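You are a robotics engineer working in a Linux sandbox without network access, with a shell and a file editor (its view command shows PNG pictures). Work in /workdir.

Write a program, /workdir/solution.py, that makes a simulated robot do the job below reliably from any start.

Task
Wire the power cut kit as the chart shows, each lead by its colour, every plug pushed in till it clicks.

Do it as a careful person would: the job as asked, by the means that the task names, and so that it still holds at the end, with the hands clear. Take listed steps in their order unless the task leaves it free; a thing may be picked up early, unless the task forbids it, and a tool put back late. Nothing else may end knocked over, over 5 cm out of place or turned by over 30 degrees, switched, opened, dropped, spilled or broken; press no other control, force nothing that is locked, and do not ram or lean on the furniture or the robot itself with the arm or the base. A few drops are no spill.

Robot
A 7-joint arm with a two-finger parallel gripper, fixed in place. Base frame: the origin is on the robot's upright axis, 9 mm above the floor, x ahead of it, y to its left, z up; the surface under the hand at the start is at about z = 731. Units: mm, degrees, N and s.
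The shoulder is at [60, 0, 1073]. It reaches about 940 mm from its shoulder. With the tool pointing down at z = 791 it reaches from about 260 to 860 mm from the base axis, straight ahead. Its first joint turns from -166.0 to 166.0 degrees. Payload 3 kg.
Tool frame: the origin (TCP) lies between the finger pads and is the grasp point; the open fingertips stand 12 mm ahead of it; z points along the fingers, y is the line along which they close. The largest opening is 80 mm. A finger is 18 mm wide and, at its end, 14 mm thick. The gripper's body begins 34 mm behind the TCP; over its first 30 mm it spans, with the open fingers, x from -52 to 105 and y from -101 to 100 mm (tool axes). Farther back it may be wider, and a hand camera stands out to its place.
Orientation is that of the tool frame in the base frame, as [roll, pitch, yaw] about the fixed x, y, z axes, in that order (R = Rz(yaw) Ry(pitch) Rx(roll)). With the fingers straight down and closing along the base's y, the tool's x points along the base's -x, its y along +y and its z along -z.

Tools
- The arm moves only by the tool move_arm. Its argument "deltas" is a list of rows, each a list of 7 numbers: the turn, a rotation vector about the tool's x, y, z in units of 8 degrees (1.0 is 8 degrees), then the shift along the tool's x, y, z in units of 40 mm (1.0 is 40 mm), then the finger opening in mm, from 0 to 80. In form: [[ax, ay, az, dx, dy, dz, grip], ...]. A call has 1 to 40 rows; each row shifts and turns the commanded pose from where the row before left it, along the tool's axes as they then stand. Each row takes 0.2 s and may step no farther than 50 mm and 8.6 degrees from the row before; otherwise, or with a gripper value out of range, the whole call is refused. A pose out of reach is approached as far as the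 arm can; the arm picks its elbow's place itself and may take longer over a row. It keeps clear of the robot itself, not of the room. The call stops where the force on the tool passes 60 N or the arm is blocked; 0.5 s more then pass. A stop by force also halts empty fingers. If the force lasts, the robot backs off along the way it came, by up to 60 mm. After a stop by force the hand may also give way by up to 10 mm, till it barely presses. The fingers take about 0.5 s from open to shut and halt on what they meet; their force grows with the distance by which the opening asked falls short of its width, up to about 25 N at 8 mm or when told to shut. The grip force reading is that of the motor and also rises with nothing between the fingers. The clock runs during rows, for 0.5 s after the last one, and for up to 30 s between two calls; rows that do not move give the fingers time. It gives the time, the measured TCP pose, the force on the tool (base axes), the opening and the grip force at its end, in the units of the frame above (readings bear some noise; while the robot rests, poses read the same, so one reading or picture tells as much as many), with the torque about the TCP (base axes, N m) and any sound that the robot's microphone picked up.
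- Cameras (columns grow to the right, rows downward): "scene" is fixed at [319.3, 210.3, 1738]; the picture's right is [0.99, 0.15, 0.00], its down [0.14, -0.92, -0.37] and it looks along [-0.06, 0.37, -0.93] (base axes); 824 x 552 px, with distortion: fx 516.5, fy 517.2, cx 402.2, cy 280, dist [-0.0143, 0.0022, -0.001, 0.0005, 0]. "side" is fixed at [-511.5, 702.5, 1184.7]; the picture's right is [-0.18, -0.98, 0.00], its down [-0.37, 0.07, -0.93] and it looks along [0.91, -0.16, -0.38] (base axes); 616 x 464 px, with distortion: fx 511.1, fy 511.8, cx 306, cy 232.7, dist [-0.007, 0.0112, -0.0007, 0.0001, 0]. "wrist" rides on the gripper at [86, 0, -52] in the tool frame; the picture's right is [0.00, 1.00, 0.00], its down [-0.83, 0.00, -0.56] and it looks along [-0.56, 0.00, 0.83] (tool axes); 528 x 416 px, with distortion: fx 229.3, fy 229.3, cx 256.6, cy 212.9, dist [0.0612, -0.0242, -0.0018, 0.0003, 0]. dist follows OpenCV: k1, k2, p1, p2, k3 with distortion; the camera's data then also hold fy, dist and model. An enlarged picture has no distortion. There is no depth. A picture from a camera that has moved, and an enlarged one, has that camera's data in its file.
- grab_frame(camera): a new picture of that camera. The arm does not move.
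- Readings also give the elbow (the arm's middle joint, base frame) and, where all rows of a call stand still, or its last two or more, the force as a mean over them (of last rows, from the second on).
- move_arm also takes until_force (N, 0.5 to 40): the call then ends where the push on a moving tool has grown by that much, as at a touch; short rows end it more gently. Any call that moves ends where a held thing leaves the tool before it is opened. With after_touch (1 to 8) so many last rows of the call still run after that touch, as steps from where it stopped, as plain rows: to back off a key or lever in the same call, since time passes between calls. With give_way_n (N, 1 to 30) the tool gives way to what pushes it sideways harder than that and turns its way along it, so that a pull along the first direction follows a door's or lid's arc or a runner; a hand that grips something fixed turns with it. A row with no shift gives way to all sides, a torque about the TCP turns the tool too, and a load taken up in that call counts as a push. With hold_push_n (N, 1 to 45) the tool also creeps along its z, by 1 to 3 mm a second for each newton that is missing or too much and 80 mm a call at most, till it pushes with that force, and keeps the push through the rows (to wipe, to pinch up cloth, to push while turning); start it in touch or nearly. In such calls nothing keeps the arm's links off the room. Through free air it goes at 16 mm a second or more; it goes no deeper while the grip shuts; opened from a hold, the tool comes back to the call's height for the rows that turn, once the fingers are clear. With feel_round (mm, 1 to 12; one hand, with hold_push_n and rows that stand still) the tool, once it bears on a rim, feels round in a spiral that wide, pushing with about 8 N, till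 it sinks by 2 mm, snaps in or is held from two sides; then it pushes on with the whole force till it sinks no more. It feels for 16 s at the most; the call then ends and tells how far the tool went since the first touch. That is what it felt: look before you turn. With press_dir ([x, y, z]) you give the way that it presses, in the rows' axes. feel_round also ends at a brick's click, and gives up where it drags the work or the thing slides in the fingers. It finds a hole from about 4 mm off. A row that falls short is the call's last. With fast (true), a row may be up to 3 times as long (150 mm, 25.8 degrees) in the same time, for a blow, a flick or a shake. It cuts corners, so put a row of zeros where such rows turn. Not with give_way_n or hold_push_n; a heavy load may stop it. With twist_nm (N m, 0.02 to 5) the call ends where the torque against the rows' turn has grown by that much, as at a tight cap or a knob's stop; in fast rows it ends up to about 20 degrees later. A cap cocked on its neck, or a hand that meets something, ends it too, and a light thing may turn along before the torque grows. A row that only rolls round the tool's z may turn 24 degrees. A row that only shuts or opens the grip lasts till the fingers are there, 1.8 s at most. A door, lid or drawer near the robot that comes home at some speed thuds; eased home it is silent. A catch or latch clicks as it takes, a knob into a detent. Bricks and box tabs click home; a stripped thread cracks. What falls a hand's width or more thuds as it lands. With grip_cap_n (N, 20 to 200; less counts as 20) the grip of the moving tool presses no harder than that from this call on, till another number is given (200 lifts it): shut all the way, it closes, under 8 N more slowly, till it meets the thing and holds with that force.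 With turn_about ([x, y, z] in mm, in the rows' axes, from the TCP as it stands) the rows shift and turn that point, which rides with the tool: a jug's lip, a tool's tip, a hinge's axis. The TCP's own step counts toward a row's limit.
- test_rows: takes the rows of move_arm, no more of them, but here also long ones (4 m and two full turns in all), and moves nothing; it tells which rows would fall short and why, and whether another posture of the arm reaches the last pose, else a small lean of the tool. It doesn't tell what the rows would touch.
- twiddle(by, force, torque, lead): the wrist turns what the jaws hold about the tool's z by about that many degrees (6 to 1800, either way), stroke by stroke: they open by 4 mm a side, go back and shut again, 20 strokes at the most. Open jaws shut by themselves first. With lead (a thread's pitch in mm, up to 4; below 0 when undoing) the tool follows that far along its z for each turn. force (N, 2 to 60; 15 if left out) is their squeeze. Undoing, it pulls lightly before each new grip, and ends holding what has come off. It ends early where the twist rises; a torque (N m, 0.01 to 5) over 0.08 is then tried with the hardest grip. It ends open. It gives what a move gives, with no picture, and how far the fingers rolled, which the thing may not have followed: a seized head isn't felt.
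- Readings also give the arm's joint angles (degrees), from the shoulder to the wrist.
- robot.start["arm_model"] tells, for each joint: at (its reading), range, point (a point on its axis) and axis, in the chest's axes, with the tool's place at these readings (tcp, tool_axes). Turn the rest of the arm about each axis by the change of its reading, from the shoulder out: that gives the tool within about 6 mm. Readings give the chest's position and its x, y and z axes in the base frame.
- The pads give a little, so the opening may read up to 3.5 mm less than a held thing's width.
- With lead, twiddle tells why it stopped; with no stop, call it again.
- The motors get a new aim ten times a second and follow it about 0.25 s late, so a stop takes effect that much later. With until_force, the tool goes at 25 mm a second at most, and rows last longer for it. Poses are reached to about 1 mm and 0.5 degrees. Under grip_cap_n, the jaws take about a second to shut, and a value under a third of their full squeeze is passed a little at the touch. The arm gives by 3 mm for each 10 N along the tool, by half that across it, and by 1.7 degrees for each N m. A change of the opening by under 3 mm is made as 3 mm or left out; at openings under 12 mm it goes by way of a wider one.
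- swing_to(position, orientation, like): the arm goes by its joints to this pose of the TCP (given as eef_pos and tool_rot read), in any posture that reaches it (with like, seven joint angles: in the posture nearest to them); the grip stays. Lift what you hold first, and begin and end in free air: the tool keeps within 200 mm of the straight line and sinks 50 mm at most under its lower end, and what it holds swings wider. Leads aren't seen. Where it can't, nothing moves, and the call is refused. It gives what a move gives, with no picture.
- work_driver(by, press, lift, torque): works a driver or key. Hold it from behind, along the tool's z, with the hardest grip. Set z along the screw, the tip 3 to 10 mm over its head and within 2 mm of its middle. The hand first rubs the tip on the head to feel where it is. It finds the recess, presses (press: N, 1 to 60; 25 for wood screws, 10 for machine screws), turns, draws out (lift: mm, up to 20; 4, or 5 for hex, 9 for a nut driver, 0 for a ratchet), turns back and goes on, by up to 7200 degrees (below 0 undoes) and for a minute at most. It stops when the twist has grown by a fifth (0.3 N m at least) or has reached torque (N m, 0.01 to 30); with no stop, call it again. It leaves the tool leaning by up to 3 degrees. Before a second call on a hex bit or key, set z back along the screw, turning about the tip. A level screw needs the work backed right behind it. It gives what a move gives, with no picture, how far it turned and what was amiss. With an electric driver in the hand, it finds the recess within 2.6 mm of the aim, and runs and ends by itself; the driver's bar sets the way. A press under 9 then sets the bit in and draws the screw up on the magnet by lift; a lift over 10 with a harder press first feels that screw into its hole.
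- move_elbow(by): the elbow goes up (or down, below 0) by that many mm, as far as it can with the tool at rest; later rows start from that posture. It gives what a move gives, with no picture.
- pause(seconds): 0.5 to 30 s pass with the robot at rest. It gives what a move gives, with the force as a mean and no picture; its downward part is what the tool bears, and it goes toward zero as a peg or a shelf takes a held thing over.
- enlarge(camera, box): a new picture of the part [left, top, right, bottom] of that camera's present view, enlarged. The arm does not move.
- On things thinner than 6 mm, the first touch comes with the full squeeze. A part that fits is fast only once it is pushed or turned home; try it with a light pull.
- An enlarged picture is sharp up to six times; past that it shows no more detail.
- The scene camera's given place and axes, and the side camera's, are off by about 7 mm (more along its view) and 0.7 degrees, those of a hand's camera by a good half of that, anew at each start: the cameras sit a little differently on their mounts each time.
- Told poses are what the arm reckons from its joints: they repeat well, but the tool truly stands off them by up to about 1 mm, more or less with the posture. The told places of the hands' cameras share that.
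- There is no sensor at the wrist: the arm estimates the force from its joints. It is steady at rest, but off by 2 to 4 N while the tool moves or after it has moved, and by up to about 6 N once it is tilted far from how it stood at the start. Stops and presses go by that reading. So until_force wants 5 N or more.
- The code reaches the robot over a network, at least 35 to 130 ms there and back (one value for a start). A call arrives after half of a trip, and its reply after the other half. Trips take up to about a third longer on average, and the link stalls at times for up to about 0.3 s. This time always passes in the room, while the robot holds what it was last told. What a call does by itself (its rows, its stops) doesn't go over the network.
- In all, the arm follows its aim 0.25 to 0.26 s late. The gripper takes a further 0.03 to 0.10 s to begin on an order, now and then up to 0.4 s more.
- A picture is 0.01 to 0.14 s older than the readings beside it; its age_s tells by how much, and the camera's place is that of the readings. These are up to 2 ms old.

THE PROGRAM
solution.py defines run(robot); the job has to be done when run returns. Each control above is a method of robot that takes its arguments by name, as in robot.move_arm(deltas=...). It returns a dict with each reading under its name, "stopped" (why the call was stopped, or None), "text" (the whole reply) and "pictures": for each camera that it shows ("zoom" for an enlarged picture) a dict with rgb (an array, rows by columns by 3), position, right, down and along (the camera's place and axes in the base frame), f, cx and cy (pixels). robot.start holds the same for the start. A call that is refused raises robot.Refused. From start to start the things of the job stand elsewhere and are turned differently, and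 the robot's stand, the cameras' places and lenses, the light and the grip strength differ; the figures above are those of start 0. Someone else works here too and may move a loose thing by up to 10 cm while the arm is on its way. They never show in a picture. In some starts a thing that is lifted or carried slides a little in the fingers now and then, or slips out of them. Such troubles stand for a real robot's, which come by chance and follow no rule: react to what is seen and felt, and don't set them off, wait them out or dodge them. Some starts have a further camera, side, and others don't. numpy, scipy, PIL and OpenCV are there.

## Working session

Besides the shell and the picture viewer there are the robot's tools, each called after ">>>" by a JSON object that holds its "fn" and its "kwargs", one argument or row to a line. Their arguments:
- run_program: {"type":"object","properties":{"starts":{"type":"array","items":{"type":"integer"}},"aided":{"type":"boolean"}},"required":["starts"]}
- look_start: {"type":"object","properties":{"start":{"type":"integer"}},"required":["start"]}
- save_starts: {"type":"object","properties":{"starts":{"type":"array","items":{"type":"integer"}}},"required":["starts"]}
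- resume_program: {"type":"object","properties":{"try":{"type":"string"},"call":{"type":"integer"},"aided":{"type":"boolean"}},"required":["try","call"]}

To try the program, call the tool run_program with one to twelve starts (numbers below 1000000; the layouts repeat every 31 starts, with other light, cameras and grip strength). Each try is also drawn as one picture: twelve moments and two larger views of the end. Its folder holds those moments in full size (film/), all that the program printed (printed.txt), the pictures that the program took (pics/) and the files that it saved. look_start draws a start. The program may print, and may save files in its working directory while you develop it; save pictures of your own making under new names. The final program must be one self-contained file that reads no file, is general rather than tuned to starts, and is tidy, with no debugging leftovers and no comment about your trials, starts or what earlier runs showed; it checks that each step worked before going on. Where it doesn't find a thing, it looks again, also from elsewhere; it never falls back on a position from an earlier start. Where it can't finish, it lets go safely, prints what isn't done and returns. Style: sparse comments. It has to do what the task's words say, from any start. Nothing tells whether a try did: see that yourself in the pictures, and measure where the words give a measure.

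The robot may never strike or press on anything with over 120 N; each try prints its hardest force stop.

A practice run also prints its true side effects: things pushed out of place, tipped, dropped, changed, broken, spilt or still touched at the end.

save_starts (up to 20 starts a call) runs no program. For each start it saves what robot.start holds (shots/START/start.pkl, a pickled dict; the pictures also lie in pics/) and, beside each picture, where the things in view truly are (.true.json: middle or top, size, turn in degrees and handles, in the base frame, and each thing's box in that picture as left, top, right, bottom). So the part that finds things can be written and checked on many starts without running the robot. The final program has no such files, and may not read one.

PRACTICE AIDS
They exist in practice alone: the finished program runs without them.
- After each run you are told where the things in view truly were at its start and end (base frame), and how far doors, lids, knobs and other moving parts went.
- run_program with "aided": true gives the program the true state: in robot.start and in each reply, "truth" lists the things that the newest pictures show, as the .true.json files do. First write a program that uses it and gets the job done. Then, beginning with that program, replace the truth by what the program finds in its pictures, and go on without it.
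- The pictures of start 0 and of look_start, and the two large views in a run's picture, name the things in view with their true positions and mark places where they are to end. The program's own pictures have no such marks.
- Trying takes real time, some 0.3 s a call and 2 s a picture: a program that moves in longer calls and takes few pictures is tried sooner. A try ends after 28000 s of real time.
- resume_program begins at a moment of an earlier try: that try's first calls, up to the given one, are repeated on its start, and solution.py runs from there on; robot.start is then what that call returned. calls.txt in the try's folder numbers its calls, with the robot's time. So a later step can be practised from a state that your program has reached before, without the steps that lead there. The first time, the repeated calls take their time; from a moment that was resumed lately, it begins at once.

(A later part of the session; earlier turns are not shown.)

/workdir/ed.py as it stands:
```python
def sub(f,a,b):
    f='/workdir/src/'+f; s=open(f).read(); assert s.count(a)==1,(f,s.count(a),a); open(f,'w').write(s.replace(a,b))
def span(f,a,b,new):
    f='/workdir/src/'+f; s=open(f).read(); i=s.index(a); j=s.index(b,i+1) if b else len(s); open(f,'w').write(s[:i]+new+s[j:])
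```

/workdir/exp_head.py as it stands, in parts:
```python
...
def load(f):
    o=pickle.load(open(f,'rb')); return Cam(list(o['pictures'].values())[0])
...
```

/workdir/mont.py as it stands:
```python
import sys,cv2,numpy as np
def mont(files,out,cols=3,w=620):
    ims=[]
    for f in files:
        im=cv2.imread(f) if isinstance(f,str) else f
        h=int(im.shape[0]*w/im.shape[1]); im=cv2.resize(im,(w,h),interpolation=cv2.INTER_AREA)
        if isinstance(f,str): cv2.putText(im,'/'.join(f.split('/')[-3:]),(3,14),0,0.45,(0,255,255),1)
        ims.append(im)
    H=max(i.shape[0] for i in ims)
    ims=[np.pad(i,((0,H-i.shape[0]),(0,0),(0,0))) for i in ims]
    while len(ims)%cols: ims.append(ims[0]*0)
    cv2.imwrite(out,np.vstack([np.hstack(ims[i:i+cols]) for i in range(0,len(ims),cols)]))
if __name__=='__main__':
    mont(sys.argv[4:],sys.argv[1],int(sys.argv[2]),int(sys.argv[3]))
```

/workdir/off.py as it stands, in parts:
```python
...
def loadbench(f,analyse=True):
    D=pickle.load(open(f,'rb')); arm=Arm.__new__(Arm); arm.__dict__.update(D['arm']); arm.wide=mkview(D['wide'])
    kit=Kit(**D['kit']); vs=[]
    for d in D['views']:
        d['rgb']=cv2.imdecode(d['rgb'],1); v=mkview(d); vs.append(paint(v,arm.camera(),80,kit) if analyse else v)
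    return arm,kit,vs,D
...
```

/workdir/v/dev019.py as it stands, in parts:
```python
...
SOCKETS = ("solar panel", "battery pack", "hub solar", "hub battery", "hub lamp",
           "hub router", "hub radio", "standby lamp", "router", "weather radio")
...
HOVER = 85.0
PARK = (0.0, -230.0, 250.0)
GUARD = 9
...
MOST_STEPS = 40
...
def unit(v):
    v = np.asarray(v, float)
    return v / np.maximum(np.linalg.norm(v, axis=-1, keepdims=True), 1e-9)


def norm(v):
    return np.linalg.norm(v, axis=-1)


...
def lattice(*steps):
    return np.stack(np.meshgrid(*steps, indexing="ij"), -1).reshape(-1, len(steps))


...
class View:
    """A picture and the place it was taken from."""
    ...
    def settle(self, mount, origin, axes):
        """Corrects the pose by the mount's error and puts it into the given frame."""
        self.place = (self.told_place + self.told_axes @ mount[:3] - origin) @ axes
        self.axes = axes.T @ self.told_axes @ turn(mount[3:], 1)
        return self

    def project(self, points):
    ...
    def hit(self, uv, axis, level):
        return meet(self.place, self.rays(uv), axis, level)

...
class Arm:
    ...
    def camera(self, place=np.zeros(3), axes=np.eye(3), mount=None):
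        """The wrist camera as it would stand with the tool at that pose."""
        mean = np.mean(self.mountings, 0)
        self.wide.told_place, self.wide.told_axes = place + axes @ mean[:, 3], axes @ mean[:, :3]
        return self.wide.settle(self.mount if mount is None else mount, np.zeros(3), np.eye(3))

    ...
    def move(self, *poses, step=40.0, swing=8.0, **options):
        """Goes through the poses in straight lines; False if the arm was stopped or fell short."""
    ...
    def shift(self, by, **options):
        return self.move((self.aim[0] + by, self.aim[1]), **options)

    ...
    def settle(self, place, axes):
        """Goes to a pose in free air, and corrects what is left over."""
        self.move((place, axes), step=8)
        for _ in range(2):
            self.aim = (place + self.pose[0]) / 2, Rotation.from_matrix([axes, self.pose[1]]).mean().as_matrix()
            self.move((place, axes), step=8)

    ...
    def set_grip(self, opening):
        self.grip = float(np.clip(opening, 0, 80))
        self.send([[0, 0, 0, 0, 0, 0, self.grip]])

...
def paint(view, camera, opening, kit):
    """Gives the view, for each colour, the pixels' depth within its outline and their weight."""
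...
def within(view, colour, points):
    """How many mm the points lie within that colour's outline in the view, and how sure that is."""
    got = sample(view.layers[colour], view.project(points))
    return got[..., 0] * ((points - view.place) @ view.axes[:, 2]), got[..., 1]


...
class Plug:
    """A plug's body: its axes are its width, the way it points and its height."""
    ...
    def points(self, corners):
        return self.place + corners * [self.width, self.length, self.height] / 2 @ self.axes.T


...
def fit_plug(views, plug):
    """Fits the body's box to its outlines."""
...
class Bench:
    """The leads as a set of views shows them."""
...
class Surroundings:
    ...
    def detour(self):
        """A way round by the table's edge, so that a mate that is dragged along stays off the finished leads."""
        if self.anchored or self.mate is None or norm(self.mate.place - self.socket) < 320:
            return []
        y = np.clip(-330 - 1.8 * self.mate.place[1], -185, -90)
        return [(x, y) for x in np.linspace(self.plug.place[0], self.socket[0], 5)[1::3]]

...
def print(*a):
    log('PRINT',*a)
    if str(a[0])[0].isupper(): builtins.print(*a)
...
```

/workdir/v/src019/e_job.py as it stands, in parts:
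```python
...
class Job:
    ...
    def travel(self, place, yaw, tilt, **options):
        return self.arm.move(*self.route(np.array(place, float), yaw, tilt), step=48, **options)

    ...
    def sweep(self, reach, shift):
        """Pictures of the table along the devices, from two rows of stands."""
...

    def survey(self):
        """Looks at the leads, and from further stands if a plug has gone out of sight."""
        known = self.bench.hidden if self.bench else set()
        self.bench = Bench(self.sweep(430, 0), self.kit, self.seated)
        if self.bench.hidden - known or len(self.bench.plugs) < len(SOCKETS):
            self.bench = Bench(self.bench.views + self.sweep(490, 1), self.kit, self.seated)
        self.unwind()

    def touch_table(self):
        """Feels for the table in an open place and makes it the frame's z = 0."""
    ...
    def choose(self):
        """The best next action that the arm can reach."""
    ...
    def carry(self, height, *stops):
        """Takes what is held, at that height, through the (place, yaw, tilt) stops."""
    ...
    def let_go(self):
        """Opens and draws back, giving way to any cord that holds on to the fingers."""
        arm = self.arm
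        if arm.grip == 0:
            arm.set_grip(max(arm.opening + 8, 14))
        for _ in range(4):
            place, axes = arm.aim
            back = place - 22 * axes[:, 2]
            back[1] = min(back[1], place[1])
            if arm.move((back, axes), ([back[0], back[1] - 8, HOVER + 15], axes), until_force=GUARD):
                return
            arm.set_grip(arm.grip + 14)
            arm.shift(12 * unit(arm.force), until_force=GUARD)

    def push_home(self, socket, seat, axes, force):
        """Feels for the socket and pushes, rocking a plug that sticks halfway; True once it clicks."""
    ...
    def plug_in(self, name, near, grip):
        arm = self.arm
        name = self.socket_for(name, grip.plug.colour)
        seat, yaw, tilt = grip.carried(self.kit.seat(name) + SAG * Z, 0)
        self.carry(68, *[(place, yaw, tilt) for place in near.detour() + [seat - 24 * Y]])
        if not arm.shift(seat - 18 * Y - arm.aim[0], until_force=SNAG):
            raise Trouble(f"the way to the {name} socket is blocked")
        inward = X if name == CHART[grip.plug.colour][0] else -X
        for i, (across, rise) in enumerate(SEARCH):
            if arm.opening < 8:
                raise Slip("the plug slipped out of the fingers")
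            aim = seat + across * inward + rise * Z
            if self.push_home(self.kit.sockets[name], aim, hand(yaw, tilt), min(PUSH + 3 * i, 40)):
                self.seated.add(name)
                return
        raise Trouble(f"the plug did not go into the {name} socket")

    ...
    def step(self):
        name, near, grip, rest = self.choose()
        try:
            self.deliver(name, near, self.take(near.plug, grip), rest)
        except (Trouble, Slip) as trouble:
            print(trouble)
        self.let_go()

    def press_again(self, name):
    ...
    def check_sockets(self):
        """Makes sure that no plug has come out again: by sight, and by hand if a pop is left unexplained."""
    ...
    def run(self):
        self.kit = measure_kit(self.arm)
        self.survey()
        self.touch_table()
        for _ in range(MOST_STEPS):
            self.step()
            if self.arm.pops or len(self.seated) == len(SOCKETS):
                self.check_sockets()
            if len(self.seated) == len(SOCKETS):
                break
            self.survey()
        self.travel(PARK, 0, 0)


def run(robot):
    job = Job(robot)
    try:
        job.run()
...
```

```bash
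cd /workdir && ls runs/019_start19/pics | grep zoom.png | tail -20 | tr '\n' ' '; cat > t12.py <<'E'
from off import *
# t12.py run:bench:pic ...
ims=[]
for a in sys.argv[1:]:
    d,n,pic=a.split(':')
    arm,kit,vs,D=loadbench(f'runs/{d}/bench{int(n):02d}.pkl')
    j=json.load(open(f'runs/{d}/pics/{pic}_zoom.json')); j['rgb']=cv2.imread(f'runs/{d}/pics/{pic}_zoom.png')[...,::-1].copy()
    if 'f' not in j: print(j.keys())
    v=paint(View(j).settle(arm.mount,arm.origin,arm.axes),arm.camera(),20,kit)
    mid=v.hit(np.array(v.rgb.shape[1::-1])/2,2,6)
    plug=min((Plug(**p) for p in D['loose'].values()),key=lambda p:norm(p.place-mid))
    seen=fit_plug(vs+[v]*2,plug)
    pts=seen.points(lattice([0], (-0.6, 0, 0.6), [0.6]))
    print(a,seen.place-plug.place,within(v,plug.colour,pts))
    im=v.rgb[...,::-1].copy(); L=v.layers[plug.colour]
    m=np.dstack([(L[...,0]>0)*255,(L[...,0]>0)*255,L[...,1]*120]).astype(np.uint8)
    for q in v.project(pts):
        for i in (im,m): cv2.circle(i,tuple(int(x) for x in q),2,(255,0,255),-1)
    ims+=[im,m]
mont(ims,'v/a.jpg',4,480)
E
python3 t12.py 019_start7:14:551 019_start7:16:600
```

```text
449_zoom.png 486_zoom.png 518_zoom.png 556_zoom.png 592_zoom.png 620_zoom.png 652_zoom.png 719_zoom.png 751_zoom.png 782_zoom.png 803_zoom.png 805_zoom.png 807_zoom.png 809_zoom.png 811_zoom.png 813_zoom.png 815_zoom.png 817_zoom.png 819_zoom.png 821_zoom.png 019_start7:14:551 [-0.1  -0.82  0.  ] (array([0.64, 4.69, 4.89]), array([1., 1., 1.], dtype=float32))
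019_start7:16:600 [-0.42 -1.58  2.82] (array([5.07, 5.08, 4.55]), array([1., 1., 1.], dtype=float32))
```

```bash
cd /workdir && python3 t12.py 019_start7:14:551 019_start7:16:600 019_start19:15:592 019_start19:16:620
```

```text
019_start7:14:551 [-0.1  -0.82  0.  ] (array([0.64, 4.69, 4.89]), array([1., 1., 1.], dtype=float32))
019_start7:16:600 [-0.42 -1.58  2.82] (array([5.07, 5.08, 4.55]), array([1., 1., 1.], dtype=float32))
019_start19:15:592 [-0.4  -0.33 -0.23] (array([0.26, 2.05, 2.3 ]), array([1., 1., 1.], dtype=float32))
019_start19:16:620 [ 0.05 -1.23  0.75] (array([4.11, 4.57, 5.  ]), array([1., 1., 1.], dtype=float32))
```

View /workdir/v/a.jpg

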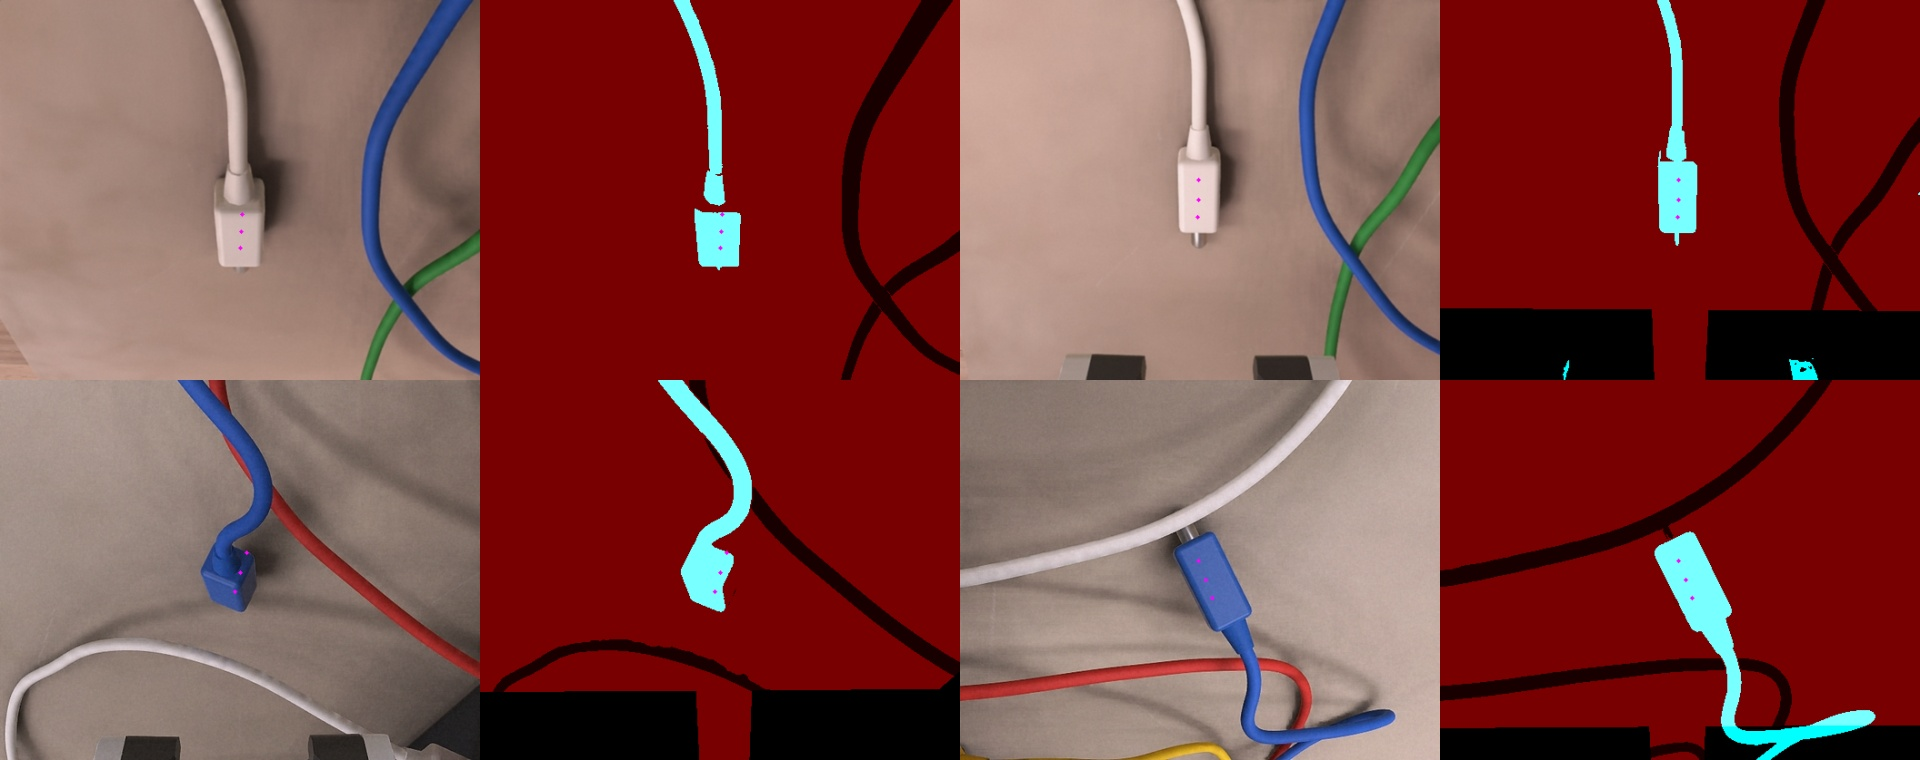

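```bash
cd /workdir && cat > v/p1.py <<'E'
from ed import *
sub('e_job.py','lattice([0], (-0.6, 0, 0.6), [0.6])','lattice([0], (-0.5, 0, 0.5), [1])')
sub('e_job.py','''        self.carry(68, *[(place, yaw, tilt) for place in near.detour() + [seat - 24 * Y]])
''','''        self.carry(68, *[(place, yaw, tilt / 2) for place in near.detour()], (seat - 24 * Y, yaw, tilt))
''')
sub('e_job.py','''        for _ in range(4):
            place, axes = arm.aim
            back = place - 22 * axes[:, 2]
            back[1] = min(back[1], place[1])
            if arm.move((back, axes), ([back[0], back[1] - 8, HOVER + 15], axes), until_force=GUARD):
                return
            arm.set_grip(arm.grip + 14)
            arm.shift(12 * unit(arm.force), until_force=GUARD)
''','''        for _ in range(4):
            place, axes = arm.aim
            back = place - 22 * axes[:, 2]
            back[1] = min(back[1], place[1])
            free = arm.move((back, axes), until_force=GUARD)
            arm.set_grip(arm.grip + 14)
            if free and arm.move(([back[0], back[1] - 8, HOVER + 15], axes), until_force=GUARD):
                return
            arm.shift(12 * unit(arm.force), until_force=GUARD)
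''')
sub('e_job.py','''    def survey(self):
        """Looks at the leads, and from further stands if a plug has gone out of sight."""
        known = self.bench.hidden if self.bench else set()
        self.bench = Bench(self.sweep(430, 0), self.kit, self.seated)
        if self.bench.hidden - known or len(self.bench.plugs) < len(SOCKETS):
''','''    def survey(self, thorough=False):
        """Looks at the leads, and from further stands if a plug has gone out of sight."""
        known = self.bench.hidden if self.bench else set()
        self.bench = Bench(self.sweep(430, 0), self.kit, self.seated)
        if thorough or self.bench.hidden - known or len(self.bench.plugs) < len(SOCKETS):
''')
sub('e_job.py','''        name, near, grip, rest = self.choose()
        try:
''','''        try:
            name, near, grip, rest = self.choose()
        except Trouble:
            self.survey(thorough=True)
            name, near, grip, rest = self.choose()
        try:
''')
sub('e_job.py','''        self.survey()
        self.touch_table()
        for _ in range(MOST_STEPS):
            self.step()
            if self.arm.pops or len(self.seated) == len(SOCKETS):
                self.check_sockets()
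            if len(self.seated) == len(SOCKETS):
                break
            self.survey()
        self.travel(PARK, 0, 0)
''','''        try:
            self.survey()
            self.touch_table()
            for _ in range(MOST_STEPS):
                self.step()
                if self.arm.pops or len(self.seated) == len(SOCKETS):
                    self.check_sockets()
                if len(self.seated) == len(SOCKETS):
                    break
                self.survey()
        finally:
            if self.arm.grip == 0:
                self.let_go()
            self.travel(PARK, 0, 0)
''')
E
PYTHONPATH=. python3 v/p1.py && ./build.sh src/debug.py && python3 -c "import solution" && rm -f log.txt && cat src/b_kit.py
```

```text
# ---------------------------------------------------------------- finding the sockets

def log_grey(view):
    return np.log(view.rgb.astype(np.float32).mean(2) + 12)


def find_holes(view, radii=(1.3, 1.8, 2.5, 3.5, 5.0)):
    """Pixels and strengths of dark spots that are paler all round."""
    grey = log_grey(view)
    size = grey.shape[::-1]
    best = np.zeros_like(grey)
    for r in radii:
        soft = cv2.GaussianBlur(grey, (0, 0), 0.4 * r)
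        for wide, high in ((2.1, 1.7), (2.7, 1.6)):
            ring = [cv2.warpAffine(soft, np.float32([[1, 0, wide * r * np.cos(a)],
                                                     [0, 1, high * r * np.sin(a)]]), size)
                    for a in np.arange(8) * np.pi / 4]
            best = np.maximum(best, np.min(ring, 0) - soft)
    v, u = np.nonzero((best == cv2.dilate(best, np.ones((7, 7)))) & (best > 0.12))
    order = np.argsort(-best[v, u])[:150]
    return np.c_[u, v][order].astype(float), best[v, u][order]


def find_hub(view, level):
    """The hub's five sockets from left to right, if they are at about that height."""
    uv, strength = find_holes(view)
    if len(uv) < 4:
        return None
    spots, grey = view.hit(uv, 2, level), log_grey(view)
    tree = cKDTree(spots)
    best, found = 0.0, None
    for i, j in tree.query_pairs(3.5 * HUB_PITCH):
        if np.cross(spots[j] - spots[i], spots[i] - view.place)[2] < 0:
            i, j = j, i
        pitch = (spots[j] - spots[i]) / 3
        row = spots[i] + np.arange(5)[:, None] * pitch
        off, index = tree.query(row[:4])
        if norm(pitch) < 0.85 * HUB_PITCH or off.max() > 6:
            continue
        rings = sample(grey, view.project(row - 6 * Z))
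        between = sample(grey, view.project(row[:4] + pitch / 2))
        score = strength[index].min()
        if rings.min() - np.median(between) > 0.25 and score > best:
            best, found = score, row
    return found


def hole_centre(view, near):
    """The pixel at the middle of the socket's hole near that point, or None."""
    grey = view.rgb.astype(np.float32).mean(2)
    steps = np.arange(-48, 49) / 4
    grid = near + steps[None, :, None] * X + steps[:, None, None] * Z
    uv = view.project(grid)
    if not view.shows(uv).all():
        return None
    patch = cv2.GaussianBlur(sample(grey, uv), (0, 0), 1.0)
    close = norm(grid - near) < 4.5
    seed = np.unravel_index(np.where(close, cv2.GaussianBlur(patch, (0, 0), 5), 999).argmin(), close.shape)
    dark, pale = patch[seed], np.percentile(patch[norm(grid - grid[seed]) < 8], 70)
    labels, _ = ndimage.label(patch < dark + 0.4 * (pale - dark))
    hole = grid[labels == labels[seed]]
    width, _, height = np.ptp(hole, axis=0)
    if pale < 1.4 * dark + 5 or not (4 < width < 15.5 and 2.2 < height < 8.5):
        return None
    return view.project(hole.mean(0))


def triangulate(sightings):
    """The point that the (view, pixel) pairs look at."""
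    across = [np.eye(3) - np.outer(view.rays(uv), view.rays(uv)) for view, uv in sightings]
    return np.linalg.solve(sum(across), sum(a @ view.place for a, (view, _) in zip(across, sightings)))


def row_frame(points):
    """Axes with x along the points, which are ordered from left to right."""
    along = np.linalg.svd((points - points.mean(0)) * [1, 1, 0])[2][0]
    along *= np.sign(along @ (points[-1] - points[0]))
    return np.c_[along, np.cross(Z, along), Z]


def pad_corners(grey, camera, opening):
    """Each open pad's rear outer corner, as (place on the tool, pixel)."""
    corners = (PAD_CORNER + Y * opening / 2) * [[1, -1, 1], [1, 1, 1]]

    def match(corner, pixels):
        score = 0
        for run in (12 * Z, -14 * X):
            line = camera.project(corner + np.linspace(0.2, 1, 10)[:, None] * run)
            out = unit((line[-1] - line[0])[::-1] * [1, -1])
            out *= 1.2 * np.sign(out[0] * corner[1])
            edge = pixels[:, None] + line - camera.project(corner)
            step = sample(grey, edge + out) - sample(grey, edge - out)
            score = score + np.sqrt(np.maximum(step, 0)).sum(1)
        return score

    across, fine = np.arange(-10, 10.1, 0.4), np.arange(-2.5, 2.51, 0.05)
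    shifts = lattice(across, across, np.arange(-16, 16.1)) @ camera.axes.T
    shift = shifts[sum(match(c, camera.project(c + shifts)) for c in corners).argmax()]
    tries = [camera.project(c + shift) + lattice(fine, fine) for c in corners]
    return [(c, t[match(c, t).argmax()]) for c, t in zip(corners, tries)]


def adjust(arm, tracks, pads):
    """Solves for the wrist camera's mounting error and the tracked points together."""
    views = {id(view): view for track in tracks for view, _ in track}.values()

    def misfit(guess):
        mount, points = guess[:6], guess[6:].reshape(-1, 3)
        for view in views:
            view.settle(mount, arm.origin, arm.axes)
        camera = arm.camera(mount=mount)
        parts = [(view.project(p) - uv) / view.focal * norm(p - view.place) / 0.4
                 for p, track in zip(points, tracks) for view, uv in track]
        parts += [(camera.project(p) - uv) / 0.5 for p, uv in pads] * 8
        return np.concatenate(parts + [mount[:3] / 4, mount[3:] / 0.4])

    start = np.r_[arm.mount, np.ravel([triangulate(track) for track in tracks])]
    solved = least_squares(misfit, start, loss="soft_l1", max_nfev=40)
    return solved.x[:6], solved.x[6:].reshape(-1, 3)


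def locate_hub(arm):
    """Looks round for the hub and sets the arm's frame roughly on it."""
    scene = View(arm.robot.start["pictures"]["scene"])
    first = heading(scene.hit(scene.centre, 2, ROUGH_TABLE))
    level = ROUGH_TABLE + SOCKET_HEIGHT
    for offset in (0, -15, 15, -35, 35, 60, -60, -90):
        bearings = np.linspace(heading(arm.aim[0]), first + offset, 4)[1:]
        arm.move(*[(turn(Z, b) @ [0, 480, level + 210], hand(b, 5)) for b in bearings])
        row = find_hub(arm.look(), level)
        if row is None:
            row = find_hub(arm.look(turn(Z, bearings[-1]) @ [0, 760, level], 1.8), level)
        if row is None:
            continue
        axes, views, rows = row_frame(row), [], []
        for x in (-70, 70):
            arm.move((row[2] + axes @ [x, -160, 150], axes @ hand(0, 8)))
            views.append(arm.look())
            rows.append(find_hub(views[-1], level))
        if all(r is not None for r in rows):
            row = np.array([triangulate([(v, v.project(r[i])) for v, r in zip(views, rows)])
                            for i in range(5)])
            arm.reframe(row.mean(0) - SOCKET_HEIGHT * Z, row_frame(row))
            return views
    raise Trouble("the hub was not found")


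def socket_tracks(views):
    """Sightings of the holes along the devices' fronts, grouped by socket from left to right."""
    seen = []
    for view in views:
        uv, strength = find_holes(view)
        for spot in view.hit(uv[strength > 0.2], 1, 0.0) if (strength > 0.2).any() else ():
            slant = abs(spot[0] - view.place[0]) / abs(view.place[1])
            if abs(spot[2] - SOCKET_HEIGHT) < 9 and slant < 0.85:
                pixel = hole_centre(view, spot)
                if pixel is not None:
                    seen.append((view.hit(pixel, 1, 0.0)[0], view, pixel))
    seen.sort(key=lambda s: s[0])
    tracks, last = [], -np.inf
    for x, view, pixel in seen:
        if x - last > 14:
            tracks.append({})
        tracks[-1][id(view)], last = (view, pixel), x
    tracks = [list(t.values()) for t in tracks if len(t) > 1]
    return [t for t in tracks if norm((triangulate(t) - SOCKET_HEIGHT * Z) / [np.inf, 20, 9]) < 1]


@dataclass
class Kit:
    sockets: dict
    white: np.ndarray

    @property
    def ends(self):
        return self.sockets[SOCKETS[0]][0] - 125, self.sockets[SOCKETS[-1]][0] + 100

    def seat(self, name):
        """The middle of a plug that is home in that socket."""
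        return self.sockets[name] - PLUG_SIZE[1] / 2 * Y


def ring_colour(view, sockets):
    rings = np.concatenate([sockets + 6.5 * Z, sockets - 6.5 * Z])
    colour = np.median(sample(view.rgb.astype(np.float32), view.project(rings)), 0)
    return colour / colour.mean()


def measure_kit(arm):
    """Finds the ten sockets, calibrates the wrist camera on them and sets the arm's frame."""
    views = locate_hub(arm)
    rounds = ([(170, -110, 110), (290, -110, 110), (230, -150, 140), (60, -80, 100),
               (-60, -80, 100), (-180, -110, 110), (-280, -110, 110)],
              [(x, -120, 100) for x in range(-350, 400, 80)],
              [(x, -90, 90) for x in range(340, -350, -55)])
    for stands in rounds:
        for stand in stands:
            arm.move((stand, hand(0, 20)))
            views.append(arm.look())
        tracks = socket_tracks(views)
        if len(tracks) == len(SOCKETS):
            break
    if len(tracks) < len(SOCKETS):
        raise Trouble("not all sockets were found")
    tracks = [tracks[i] for i in sorted(np.argsort([len(t) for t in tracks])[-len(SOCKETS):])]
    grey = np.mean([view.rgb.mean(2) for view in views], 0, dtype=np.float32)
    pads = pad_corners(grey, arm.camera(), 80)
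    for _ in range(2):
        arm.mount, points = adjust(arm, tracks, pads)
        origin, axes = points[2:7].mean(0) - SOCKET_HEIGHT * Z, row_frame(points)
        arm.reframe(origin, axes)
        points = (points - origin) @ axes
        for view in views:
            view.settle(arm.mount, arm.origin, arm.axes)
        for track, point in zip(tracks, points):
            again = [(v, hole_centre(v, point)) for v in views if unit(point - v.place)[1] > 0.55]
            again = [(v, pixel) for v, pixel in again if pixel is not None]
            if len(again) > 1:
                track[:] = again
    nearest = min(views, key=lambda view: norm(view.place - points[5]))
    return Kit(dict(zip(SOCKETS, points)), ring_colour(nearest, points[3:7]))
```

>>> {"fn": "run_program", "kwargs": {
  "starts": [142,144,145,147,148,149,150,151,152,153,154,155]
}}

```text
start 142: the simulator could not run this start; take another

start 144: the program ran to its end; ended at 891 s after 612 calls; force stops 0; side effects: none; picture: runs/020_start144/film.png
truly, at the start (base frame, mm): yellow lead middle [527.0, 247.0, 749.0]; yellow plug middle [607.0, 338.0, 750.0], turned -68.0 degrees; yellow plug middle [625.0, 188.0, 750.0], turned -100.0 degrees; red lead middle [427.0, 569.0, 746.0]; red plug middle [551.0, 591.0, 750.0], turned -103.0 degrees; red plug middle [463.0, 463.0, 750.0], turned -124.0 degrees; white lead middle [513.0, 56.0, 750.0]; white plug middle [593.0, 142.0, 751.0], turned -66.0 degrees; white plug middle [608.0, 36.0, 750.0], turned -69.0 degrees; blue lead middle [566.0, 152.0, 747.0]; blue plug middle [654.0, 220.0, 750.0], turned -86.0 degrees; blue plug middle [663.0, 97.0, 750.0], turned -86.0 degrees; green lead middle [504.0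, 10.0, 747.0]; green plug middle [594.0, 54.0, 750.0], turned -92.0 degrees; green plug middle [600.0, -16.0, 751.0], turned -85.0 degrees
truly, at the end (base frame, mm): yellow lead middle [591.0, 388.0, 761.0]; yellow plug middle [656.0, 505.0, 782.0], turned -83.0 degrees; yellow plug middle [677.0, 297.0, 781.0], turned -84.0 degrees; red lead middle [586.0, 319.0, 765.0]; red plug middle [667.0, 396.0, 782.0], turned -83.0 degrees; red plug middle [682.0, 258.0, 782.0], turned -84.0 degrees; white lead middle [610.0, 130.0, 763.0]; white plug middle [687.0, 219.0, 782.0], turned -83.0 degrees; white plug middle [705.0, 64.0, 782.0], turned -84.0 degrees; blue lead middle [620.0, 84.0, 768.0]; blue plug middle [691.0, 181.0, 782.0], turned -84.0 degrees; blue plug middle [713.0, -5.0, 782.0], turned -84.0 degrees; green lead middle [635.0, 16.0, 772.0]; green plug middle [695.0, 141.0, 782.0], turned -82.0 degrees; green plug middle [719.0, -95.0, 784.0], turned -85.0 degrees
All ten plugs have clicked home.

start 145: the program ran to its end; ended at 728 s after 514 calls; force stops 0; side effects: none; picture: runs/020_start145/film.png
truly, at the start (base frame, mm): yellow lead middle [327.0, 503.0, 744.0]; yellow plug middle [407.0, 600.0, 746.0], turned -78.0 degrees; yellow plug middle [408.0, 473.0, 747.0], turned -41.0 degrees; red lead middle [265.0, 601.0, 743.0]; red plug middle [222.0, 697.0, 746.0], turned -7.0 degrees; red plug middle [333.0, 690.0, 746.0], turned -17.0 degrees; white lead middle [474.0, 171.0, 743.0]; white plug middle [501.0, 248.0, 746.0], turned -95.0 degrees; white plug middle [611.0, 133.0, 746.0], turned -91.0 degrees; blue lead middle [398.0, 390.0, 743.0]; blue plug middle [466.0, 484.0, 746.0], turned -58.0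 degrees; blue plug middle [507.0, 343.0, 746.0], turned -86.0 degrees; green lead middle [504.0, 169.0, 744.0]; green plug middle [603.0, 256.0, 746.0], turned -66.0 degrees; green plug middle [581.0, 82.0, 746.0], turned -102.0 degrees
truly, at the end (base frame, mm): yellow lead middle [372.0, 546.0, 760.0]; yellow plug middle [385.0, 676.0, 778.0], turned -58.0 degrees; yellow plug middle [493.0, 500.0, 778.0], turned -58.0 degrees; red lead middle [403.0, 476.0, 759.0]; red plug middle [442.0, 583.0, 778.0], turned -58.0 degrees; red plug middle [514.0, 466.0, 778.0], turned -59.0 degrees; white lead middle [505.0, 317.0, 760.0]; white plug middle [536.0, 432.0, 778.0], turned -58.0 degrees; white plug middle [619.0, 299.0, 778.0], turned -58.0 degrees; blue lead middle [533.0, 276.0, 764.0]; blue plug middle [557.0, 398.0, 779.0], turned -58.0 degrees; blue plug middle [655.0, 241.0, 778.0], turned -58.0 degrees; green lead middle [576.0, 225.0, 765.0]; green plug middle [578.0, 364.0, 779.0], turned -58.0 degrees; green plug middle [699.0, 162.0, 781.0], turned -59.0 degrees
All ten plugs have clicked home.

start 147: the program ran to its end; ended at 656 s after 474 calls; force stops 0; side effects: none; picture: runs/020_start147/film.png
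truly, at the start (base frame, mm): yellow lead middle [331.0, 469.0, 739.0]; yellow plug middle [292.0, 587.0, 742.0], turned -19.0 degrees; yellow plug middle [451.0, 511.0, 742.0], turned -33.0 degrees; red lead middle [82.0, 618.0, 734.0]; red plug middle [27.0, 737.0, 742.0], turned -2.0 degrees; red plug middle [178.0, 675.0, 742.0], turned -14.0 degrees; white lead middle [438.0, 417.0, 741.0]; white plug middle [425.0, 535.0, 742.0], turned -56.0 degrees; white plug middle [579.0, 408.0, 742.0], turned -66.0 degrees; blue lead middle [404.0, 476.0, 738.0]; blue plug middle [422.0, 587.0, 742.0], turned -43.0 degrees; blue plug middle [513.0, 503.0, 742.0], turned -43.0 degrees; green lead middle [628.0, 314.0, 738.0]; green plug middle [655.0, 411.0, 742.0], turned -64.0 degrees; green plug middle [726.0, 349.0, 742.0], turned -31.0 degrees
truly, at the end (base frame, mm): yellow lead middle [289.0, 659.0, 758.0]; yellow plug middle [260.0, 786.0, 775.0], turned -38.0 degrees; yellow plug middle [419.0, 661.0, 775.0], turned -38.0 degrees; red lead middle [342.0, 607.0, 757.0]; red plug middle [344.0, 719.0, 775.0], turned -38.0 degrees; red plug middle [451.0, 635.0, 775.0], turned -38.0 degrees; white lead middle [508.0, 483.0, 758.0]; white plug middle [484.0, 610.0, 775.0], turned -38.0 degrees; white plug middle [608.0, 513.0, 775.0], turned -38.0 degrees; blue lead middle [531.0, 466.0, 759.0]; blue plug middle [517.0, 584.0, 775.0], turned -38.0 degrees; blue plug middle [661.0, 471.0, 775.0], turned -39.0 degrees; green lead middle [593.0, 426.0, 766.0]; green plug middle [550.0, 558.0, 776.0], turned -38.0 degrees; green plug middle [730.0, 413.0, 776.0], turned -40.0 degrees
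All ten plugs have clicked home.

start 148: the program ran to its end; ended at 905 s after 617 calls; force stops 0; side effects: none; picture: runs/020_start148/film.png
truly, at the start (base frame, mm): yellow lead middle [280.0, 449.0, 737.0]; yellow plug middle [351.0, 516.0, 737.0], turned -94.0 degrees; yellow plug middle [381.0, 420.0, 740.0], turned -66.0 degrees; red lead middle [101.0, 571.0, 734.0]; red plug middle [137.0, 700.0, 737.0], turned -36.0 degrees; red plug middle [212.0, 542.0, 737.0], turned -65.0 degrees; white lead middle [431.0, 282.0, 735.0]; white plug middle [513.0, 358.0, 737.0], turned -88.0 degrees; white plug middle [529.0, 238.0, 737.0], turned -76.0 degrees; blue lead middle [375.0, 387.0, 736.0]; blue plug middle [394.0, 497.0, 737.0], turned -43.0 degrees; blue plug middle [484.0, 411.0, 737.0], turned -43.0 degrees; green lead middle [451.0, 218.0, 734.0]; green plug middle [534.0, 292.0, 737.0], turned -82.0 degrees; green plug middle [550.0, 169.0, 737.0], turned -82.0 degrees
truly, at the end (base frame, mm): yellow lead middle [294.0, 566.0, 759.0]; yellow plug middle [274.0, 697.0, 769.0], turned -44.0 degrees; yellow plug middle [420.0, 548.0, 770.0], turned -45.0 degrees; red lead middle [336.0, 507.0, 751.0]; red plug middle [350.0, 618.0, 769.0], turned -45.0 degrees; red plug middle [448.0, 520.0, 769.0], turned -45.0 degrees; white lead middle [474.0, 373.0, 750.0]; white plug middle [476.0, 493.0, 769.0], turned -45.0 degrees; white plug middle [588.0, 383.0, 769.0], turned -45.0 degrees; blue lead middle [510.0, 341.0, 756.0]; blue plug middle [504.0, 465.0, 769.0], turned -44.0 degrees; blue plug middle [637.0, 334.0, 769.0], turned -45.0 degrees; green lead middle [566.0, 302.0, 758.0]; green plug middle [532.0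, 437.0, 769.0], turned -44.0 degrees; green plug middle [701.0, 268.0, 769.0], turned -46.0 degrees
All ten plugs have clicked home.

start 149: the simulator could not run this start; take another

start 150: the simulator could not run this start; take another

start 151: the simulator could not run this start; take another

start 152: the program ran to its end; ended at 928 s after 615 calls; force stops 0; side effects: none; picture: runs/020_start152/film.png
truly, at the start (base frame, mm): yellow lead middle [280.0, 538.0, 745.0]; yellow plug middle [244.0, 644.0, 747.0], turned -15.0 degrees; yellow plug middle [364.0, 612.0, 747.0], turned -15.0 degrees; red lead middle [23.0, 744.0, 744.0]; red plug middle [119.0, 750.0, 747.0], turned -117.0 degrees; red plug middle [108.0, 704.0, 747.0], turned -84.0 degrees; white lead middle [329.0, 443.0, 746.0]; white plug middle [293.0, 561.0, 748.0], turned -34.0 degrees; white plug middle [446.0, 481.0, 747.0], turned -21.0 degrees; blue lead middle [297.0, 538.0, 744.0]; blue plug middle [322.0, 652.0, 747.0], turned -46.0 degrees; blue plug middle [404.0, 557.0, 747.0], turned -42.0 degrees; green lead middle [565.0, 374.0, 744.0]; green plug middle [584.0, 465.0, 747.0], turned -54.0 degrees; green plug middle [681.0, 409.0, 747.0], turned -46.0 degrees
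truly, at the end (base frame, mm): yellow lead middle [185.0, 703.0, 767.0]; yellow plug middle [143.0, 830.0, 781.0], turned -33.0 degrees; yellow plug middle [311.0, 718.0, 781.0], turned -34.0 degrees; red lead middle [239.0, 658.0, 761.0]; red plug middle [232.0, 770.0, 781.0], turned -33.0 degrees; red plug middle [346.0, 695.0, 781.0], turned -33.0 degrees; white lead middle [396.0, 555.0, 762.0]; white plug middle [380.0, 672.0, 781.0], turned -34.0 degrees; white plug middle [511.0, 585.0, 781.0], turned -33.0 degrees; blue lead middle [446.0, 527.0, 763.0]; blue plug middle [415.0, 649.0, 781.0], turned -33.0 degrees; blue plug middle [568.0, 548.0, 781.0], turned -34.0 degrees; green lead middle [500.0, 500.0, 768.0]; green plug middle [450.0, 626.0, 781.0], turned -33.0 degrees; green plug middle [640.0, 496.0, 782.0], turned -39.0 degrees
All ten plugs have clicked home.

start 153: the program ran to its end; ended at 771 s after 563 calls; force stops 0; side effects: none; picture: runs/020_start153/film.png
truly, at the start (base frame, mm): yellow lead middle [273.0, 386.0, 736.0]; yellow plug middle [271.0, 485.0, 738.0], turned -42.0 degrees; yellow plug middle [370.0, 444.0, 738.0], turned -25.0 degrees; red lead middle [60.0, 576.0, 735.0]; red plug middle [84.0, 695.0, 738.0], turned -40.0 degrees; red plug middle [179.0, 571.0, 738.0], turned -72.0 degrees; white lead middle [506.0, 254.0, 736.0]; white plug middle [467.0, 335.0, 738.0], turned -22.0 degrees; white plug middle [596.0, 347.0, 738.0], turned -14.0 degrees; blue lead middle [357.0, 382.0, 735.0]; blue plug middle [365.0, 473.0, 738.0], turned -49.0 degrees; blue plug middle [450.0, 444.0, 738.0], turned -19.0 degrees; green lead middle [544.0, 262.0, 735.0]; green plug middle [495.0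, 360.0, 738.0], turned -13.0 degrees; green plug middle [654.0, 333.0, 738.0], turned -33.0 degrees
truly, at the end (base frame, mm): yellow lead middle [239.0, 575.0, 757.0]; yellow plug middle [207.0, 701.0, 772.0], turned -37.0 degrees; yellow plug middle [368.0, 580.0, 772.0], turned -37.0 degrees; red lead middle [295.0, 522.0, 754.0]; red plug middle [292.0, 637.0, 772.0], turned -37.0 degrees; red plug middle [401.0, 555.0, 772.0], turned -37.0 degrees; white lead middle [442.0, 417.0, 752.0]; white plug middle [435.0, 530.0, 772.0], turned -37.0 degrees; white plug middle [561.0, 436.0, 772.0], turned -37.0 degrees; blue lead middle [490.0, 382.0, 757.0]; blue plug middle [469.0, 505.0, 772.0], turned -36.0 degrees; blue plug middle [615.0, 395.0, 771.0], turned -37.0 degrees; green lead middle [552.0, 351.0, 759.0]; green plug middle [502.0, 480.0, 772.0], turned -35.0 degrees; green plug middle [690.0, 341.0, 770.0], turned -38.0 degrees
All ten plugs have clicked home.

start 154: the program ran to its end; ended at 765 s after 570 calls; force stops 0; side effects: none; picture: runs/020_start154/film.png
truly, at the start (base frame, mm): yellow lead middle [149.0, 641.0, 735.0]; yellow plug middle [215.0, 716.0, 738.0], turned -101.0 degrees; yellow plug middle [258.0, 583.0, 738.0], turned -101.0 degrees; red lead middle [96.0, 609.0, 735.0]; red plug middle [106.0, 727.0, 738.0], turned -32.0 degrees; red plug middle [213.0, 625.0, 739.0], turned -55.0 degrees; white lead middle [437.0, 427.0, 737.0]; white plug middle [468.0, 541.0, 738.0], turned -52.0 degrees; white plug middle [556.0, 414.0, 738.0], turned -65.0 degrees; blue lead middle [414.0, 416.0, 736.0]; blue plug middle [452.0, 492.0, 739.0], turned -75.0 degrees; blue plug middle [530.0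, 437.0, 738.0], turned -50.0 degrees; green lead middle [582.0, 211.0, 735.0]; green plug middle [569.0, 353.0, 738.0], turned -15.0 degrees; green plug middle [678.0, 216.0, 739.0], turned -8.0 degrees
truly, at the end (base frame, mm): yellow lead middle [282.0, 652.0, 758.0]; yellow plug middle [270.0, 785.0, 770.0], turned -48.0 degrees; yellow plug middle [408.0, 630.0, 771.0], turned -48.0 degrees; red lead middle [322.0, 592.0, 752.0]; red plug middle [342.0, 703.0, 771.0], turned -48.0 degrees; red plug middle [434.0, 600.0, 770.0], turned -49.0 degrees; white lead middle [465.0, 448.0, 753.0]; white plug middle [461.0, 571.0, 770.0], turned -47.0 degrees; white plug middle [567.0, 455.0, 770.0], turned 152.0 degrees; blue lead middle [486.0, 423.0, 754.0]; blue plug middle [487.0, 541.0, 770.0], turned -47.0 degrees; blue plug middle [612.0, 403.0, 770.0], turned -49.0 degrees; green lead middle [532.0, 376.0, 760.0]; green plug middle [514.0, 511.0, 770.0], turned -47.0 degrees; green plug middle [665.0, 333.0, 776.0], turned -49.0 degrees
All ten plugs have clicked home.

start 155: the simulator could not run this start; take another
```

```bash
cd /workdir && python3 summ.py 020
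```

```text
142>  1:bR+ 2:bL+ 3:rR+ 4:rL+ 5:yL+ 6:yR+ 7:wR+ 8:gR+ 9:gLD66 10:gL+ 11:wLC25 12:wL+ 680s
144>  1:yL+ 2:wL+!short~~ 3:wRT 4:wR+ 5:gR+ 6:yRC17 7:yR+ 8:gLD17 9:gL+ 10:bR+~ 11:rR+ 12:rL+ 13:bLC68 14:bLC33!short~ 15:bL+ chk10 OK 891s
145>  1:gR+ 2:gL+ 3:wL+~ 4:wRD66 5:wR+!short~~ 6:bR+!short~ 7:yR+~ 8:yL+ 9:rR+ 10:rL+ 11:bLD35 12:bL+!short chk10!short OK 728s
147>  1:yL+ 2:wR+ 3:wLC60 4:wL+ 5:yR+ 6:bL+ 7:bR+ 8:gR--+ 9:gL+ 10:rR+ 11:rL+ chk10 OK 656s
148>  1:wL+ 2:wR+ 3:gR+ 4:gL+ 5:bR+ 6:rR+ 7:rL+ 8:bLD119 9:bL+!short~~ 10:yLD33 11:yL!short!snag!short <the arm could not change its posture>!short <the arm could not change its posture>!short <the arm could not change its posture>!short <the arm could not change its posture>!short <the arm could not change its posture>!short <the arm could not change its posture>!short~~ 12:yL+ 13:yRC24 14:yR-+ chk10 OK 905s
149>  1:bR+ 2:bL!met 3:bLT 4:bL+ 5:rR+ 6:rL+ 7:yR+!short <the arm could not change its posture>!short <the arm could not change its posture>!short <the arm could not change its posture>!short <the arm could not change its posture>!short <the arm could not change its posture>!short <the arm could not change its posture>!short~~ 8:yL!short+!short <the arm could not change its posture>!short <the arm could not change its posture>!short <the arm could not change its posture>!short <the arm could not change its posture>!short <the arm could not change its posture>!short <the arm could not change its posture>!short~~ 9:gL+ 10:gR+ 670s
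150>  1:yL!short!snag!short <the arm could not change its posture>!short <the arm could not change its posture>!short <the arm could not change its posture>!short <the arm could not change its posture>!short <the arm could not change its posture>!short <the arm could not change its posture>!short <the arm could not change its posture>!short <the arm could not change its posture>!short <the arm could not change its posture>!short <the arm could not change its posture> 2:gR!FORCE+!short~~ 3:wL+!short <the arm could not change its posture>!short <the arm could not change its posture>!short <the arm could not change its posture>!short <the arm could not change its posture>!short <the arm could not change its posture>!short <the arm could not change its posture>!short <the arm could not change its posture>!short~~ 4:wR+ 5:gLD25 6:gL+ 7:bR+ 8:bL+!thud(v19,8) 9:rR+ 651s
151>  1:wR+ 2:gR+~ 3:gL+ 4:wLC99 5:wL+ 6:bR+ 7:bLD52 8:bL+ 9:rRT 10:rR+ 11:rL+ 12:yL+ 13:yRD54 678s
152>  1:rR+ 2:rL+ 3:wL+ 4:wR+ 5:gL+ 6:gR+ 7:yL+ 8:yRD53 9:yRC105 10:bRD67 11:bR+ 12:yRC26 13:yR+ 14:bLD168~ 15:bL+ chk10 OK 928s
153>  1:yL+ 2:yRC35 3:yR+ 4:wL+!short <the arm could not change its posture>!short <the arm could not change its posture>!short <the arm could not change its posture>!short <the arm could not change its posture>!short <the arm could not change its posture>!short <the arm could not change its posture>!short <the arm could not change its posture>!short~~ 5:wR+ 6:gR+ 7:gL+ 8:bR+ 9:bLD160 10:bL+ 11:rRD17 12:rR+ 13:rL+ chk10 OK 771s
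154>  1:wL+ 2:gR--+ 3:gL+ 4:bL+ 5:bR+ 6:wR!met 7:rR+ 8:rLT 9:rL+ 10:yL+ 11:yRD16 12:yR+ 13:wRC25 14:wR+ chk10 OK 765s
155>  1:yL+ 2:yR+ 3:bL+ 4:gR+ 5:gL+ 6:rRC24 7:rR+ 8:rL+ 9:wLC118 10:wL+ 11:wRD17 641s
```

```bash
cd /workdir && free -m; df -h . /tmp | cat; du -sh runs; cat /sys/fs/cgroup/memory.max /sys/fs/cgroup/memory.peak /sys/fs/cgroup/memory.events 2>/dev/null; for s in 142 149 150 151 155; do ls -la --time-style=full-iso runs/020_start$s/log.txt; ls runs/020_start$s | grep -v bench | tr '\n' ' '; tail -n 2 runs/020_start$s/log.txt | cut -c1-150; tail -n 3 runs/020_start$s/printed.txt; done
```

```text
               total        used        free      shared  buff/cache   available
Mem:            3984         360        3388          13         468        3624
Swap:              0           0           0
Filesystem      Size  Used Avail Use% Mounted on
/dev/vda        252G  5.7G   76G   7% /
/dev/vda        252G  5.7G   76G   7% /
4.1G	runs
-rw-r--r-- 1 agent agent 33846 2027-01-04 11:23:58.670332565 +0000 runs/020_start142/log.txt
log.txt pics printed.txt solution.py    #475 680s 1 {'until_force': 9} [ -0.3 -43.8  98.7] y0.5 t28.1 F [ 2.2 -1.2 -4.5] o 32.3 J39,36,13,-63  
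check_sockets
-rw-r--r-- 1 agent agent 42125 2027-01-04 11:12:15.066306849 +0000 runs/020_start149/log.txt
log.txt pics printed.txt solution.py survey
   #454 670s 5  [ 428.9 -216.2  163.2] y-0.1 t8.7 F [-0.8 -1.   0.6] o 79.8 J-57,39,60,-41  
-rw-r--r-- 1 agent agent 56182 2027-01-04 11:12:08.330306603 +0000 runs/020_start150/log.txt
log.txt pics printed.txt solution.py    #484 639s 4  [ 216.1 -215.6  163. ] y0.4 t8.8 F [-2.1 -0.2  2.2] o 79.9 J-26,6,50,-2  stops so far: 1, the hardest at 61 N
   #486 651s 4  [ 323.3 -115.1  169.2] y0.0 t-9.3 F [-0.8 -1.   0.2] o 79.9 J-10,33,36,-26  stops so far: 1, the hardest at 61 N
-rw-r--r-- 1 agent agent 35309 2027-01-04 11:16:29.926316164 +0000 runs/020_start151/log.txt
log.txt pics printed.txt solution.py    #503 678s 2 {'until_force': 9} [-190.  -244.8  100.5] y-34.4 t0.1 F [1.6 0.1 0.8] o 28.4 J131,17,-46,25  
survey
-rw-r--r-- 1 agent agent 30782 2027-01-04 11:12:23.314307150 +0000 runs/020_start155/log.txt
log.txt pics printed.txt solution.py    #435 630s 4  [ 214.2 -215.8  164.9] y-0.1 t8.3 F [ 0.2  1.1 -0.6] o 80.1 J63,9,-23,14  
   #437 641s 4  [ 108.4 -115.8  170.5] y-0.1 t-10.0 F [-0.8  0.8 -1.6] o 80.1 J72,26,-21,10  
```

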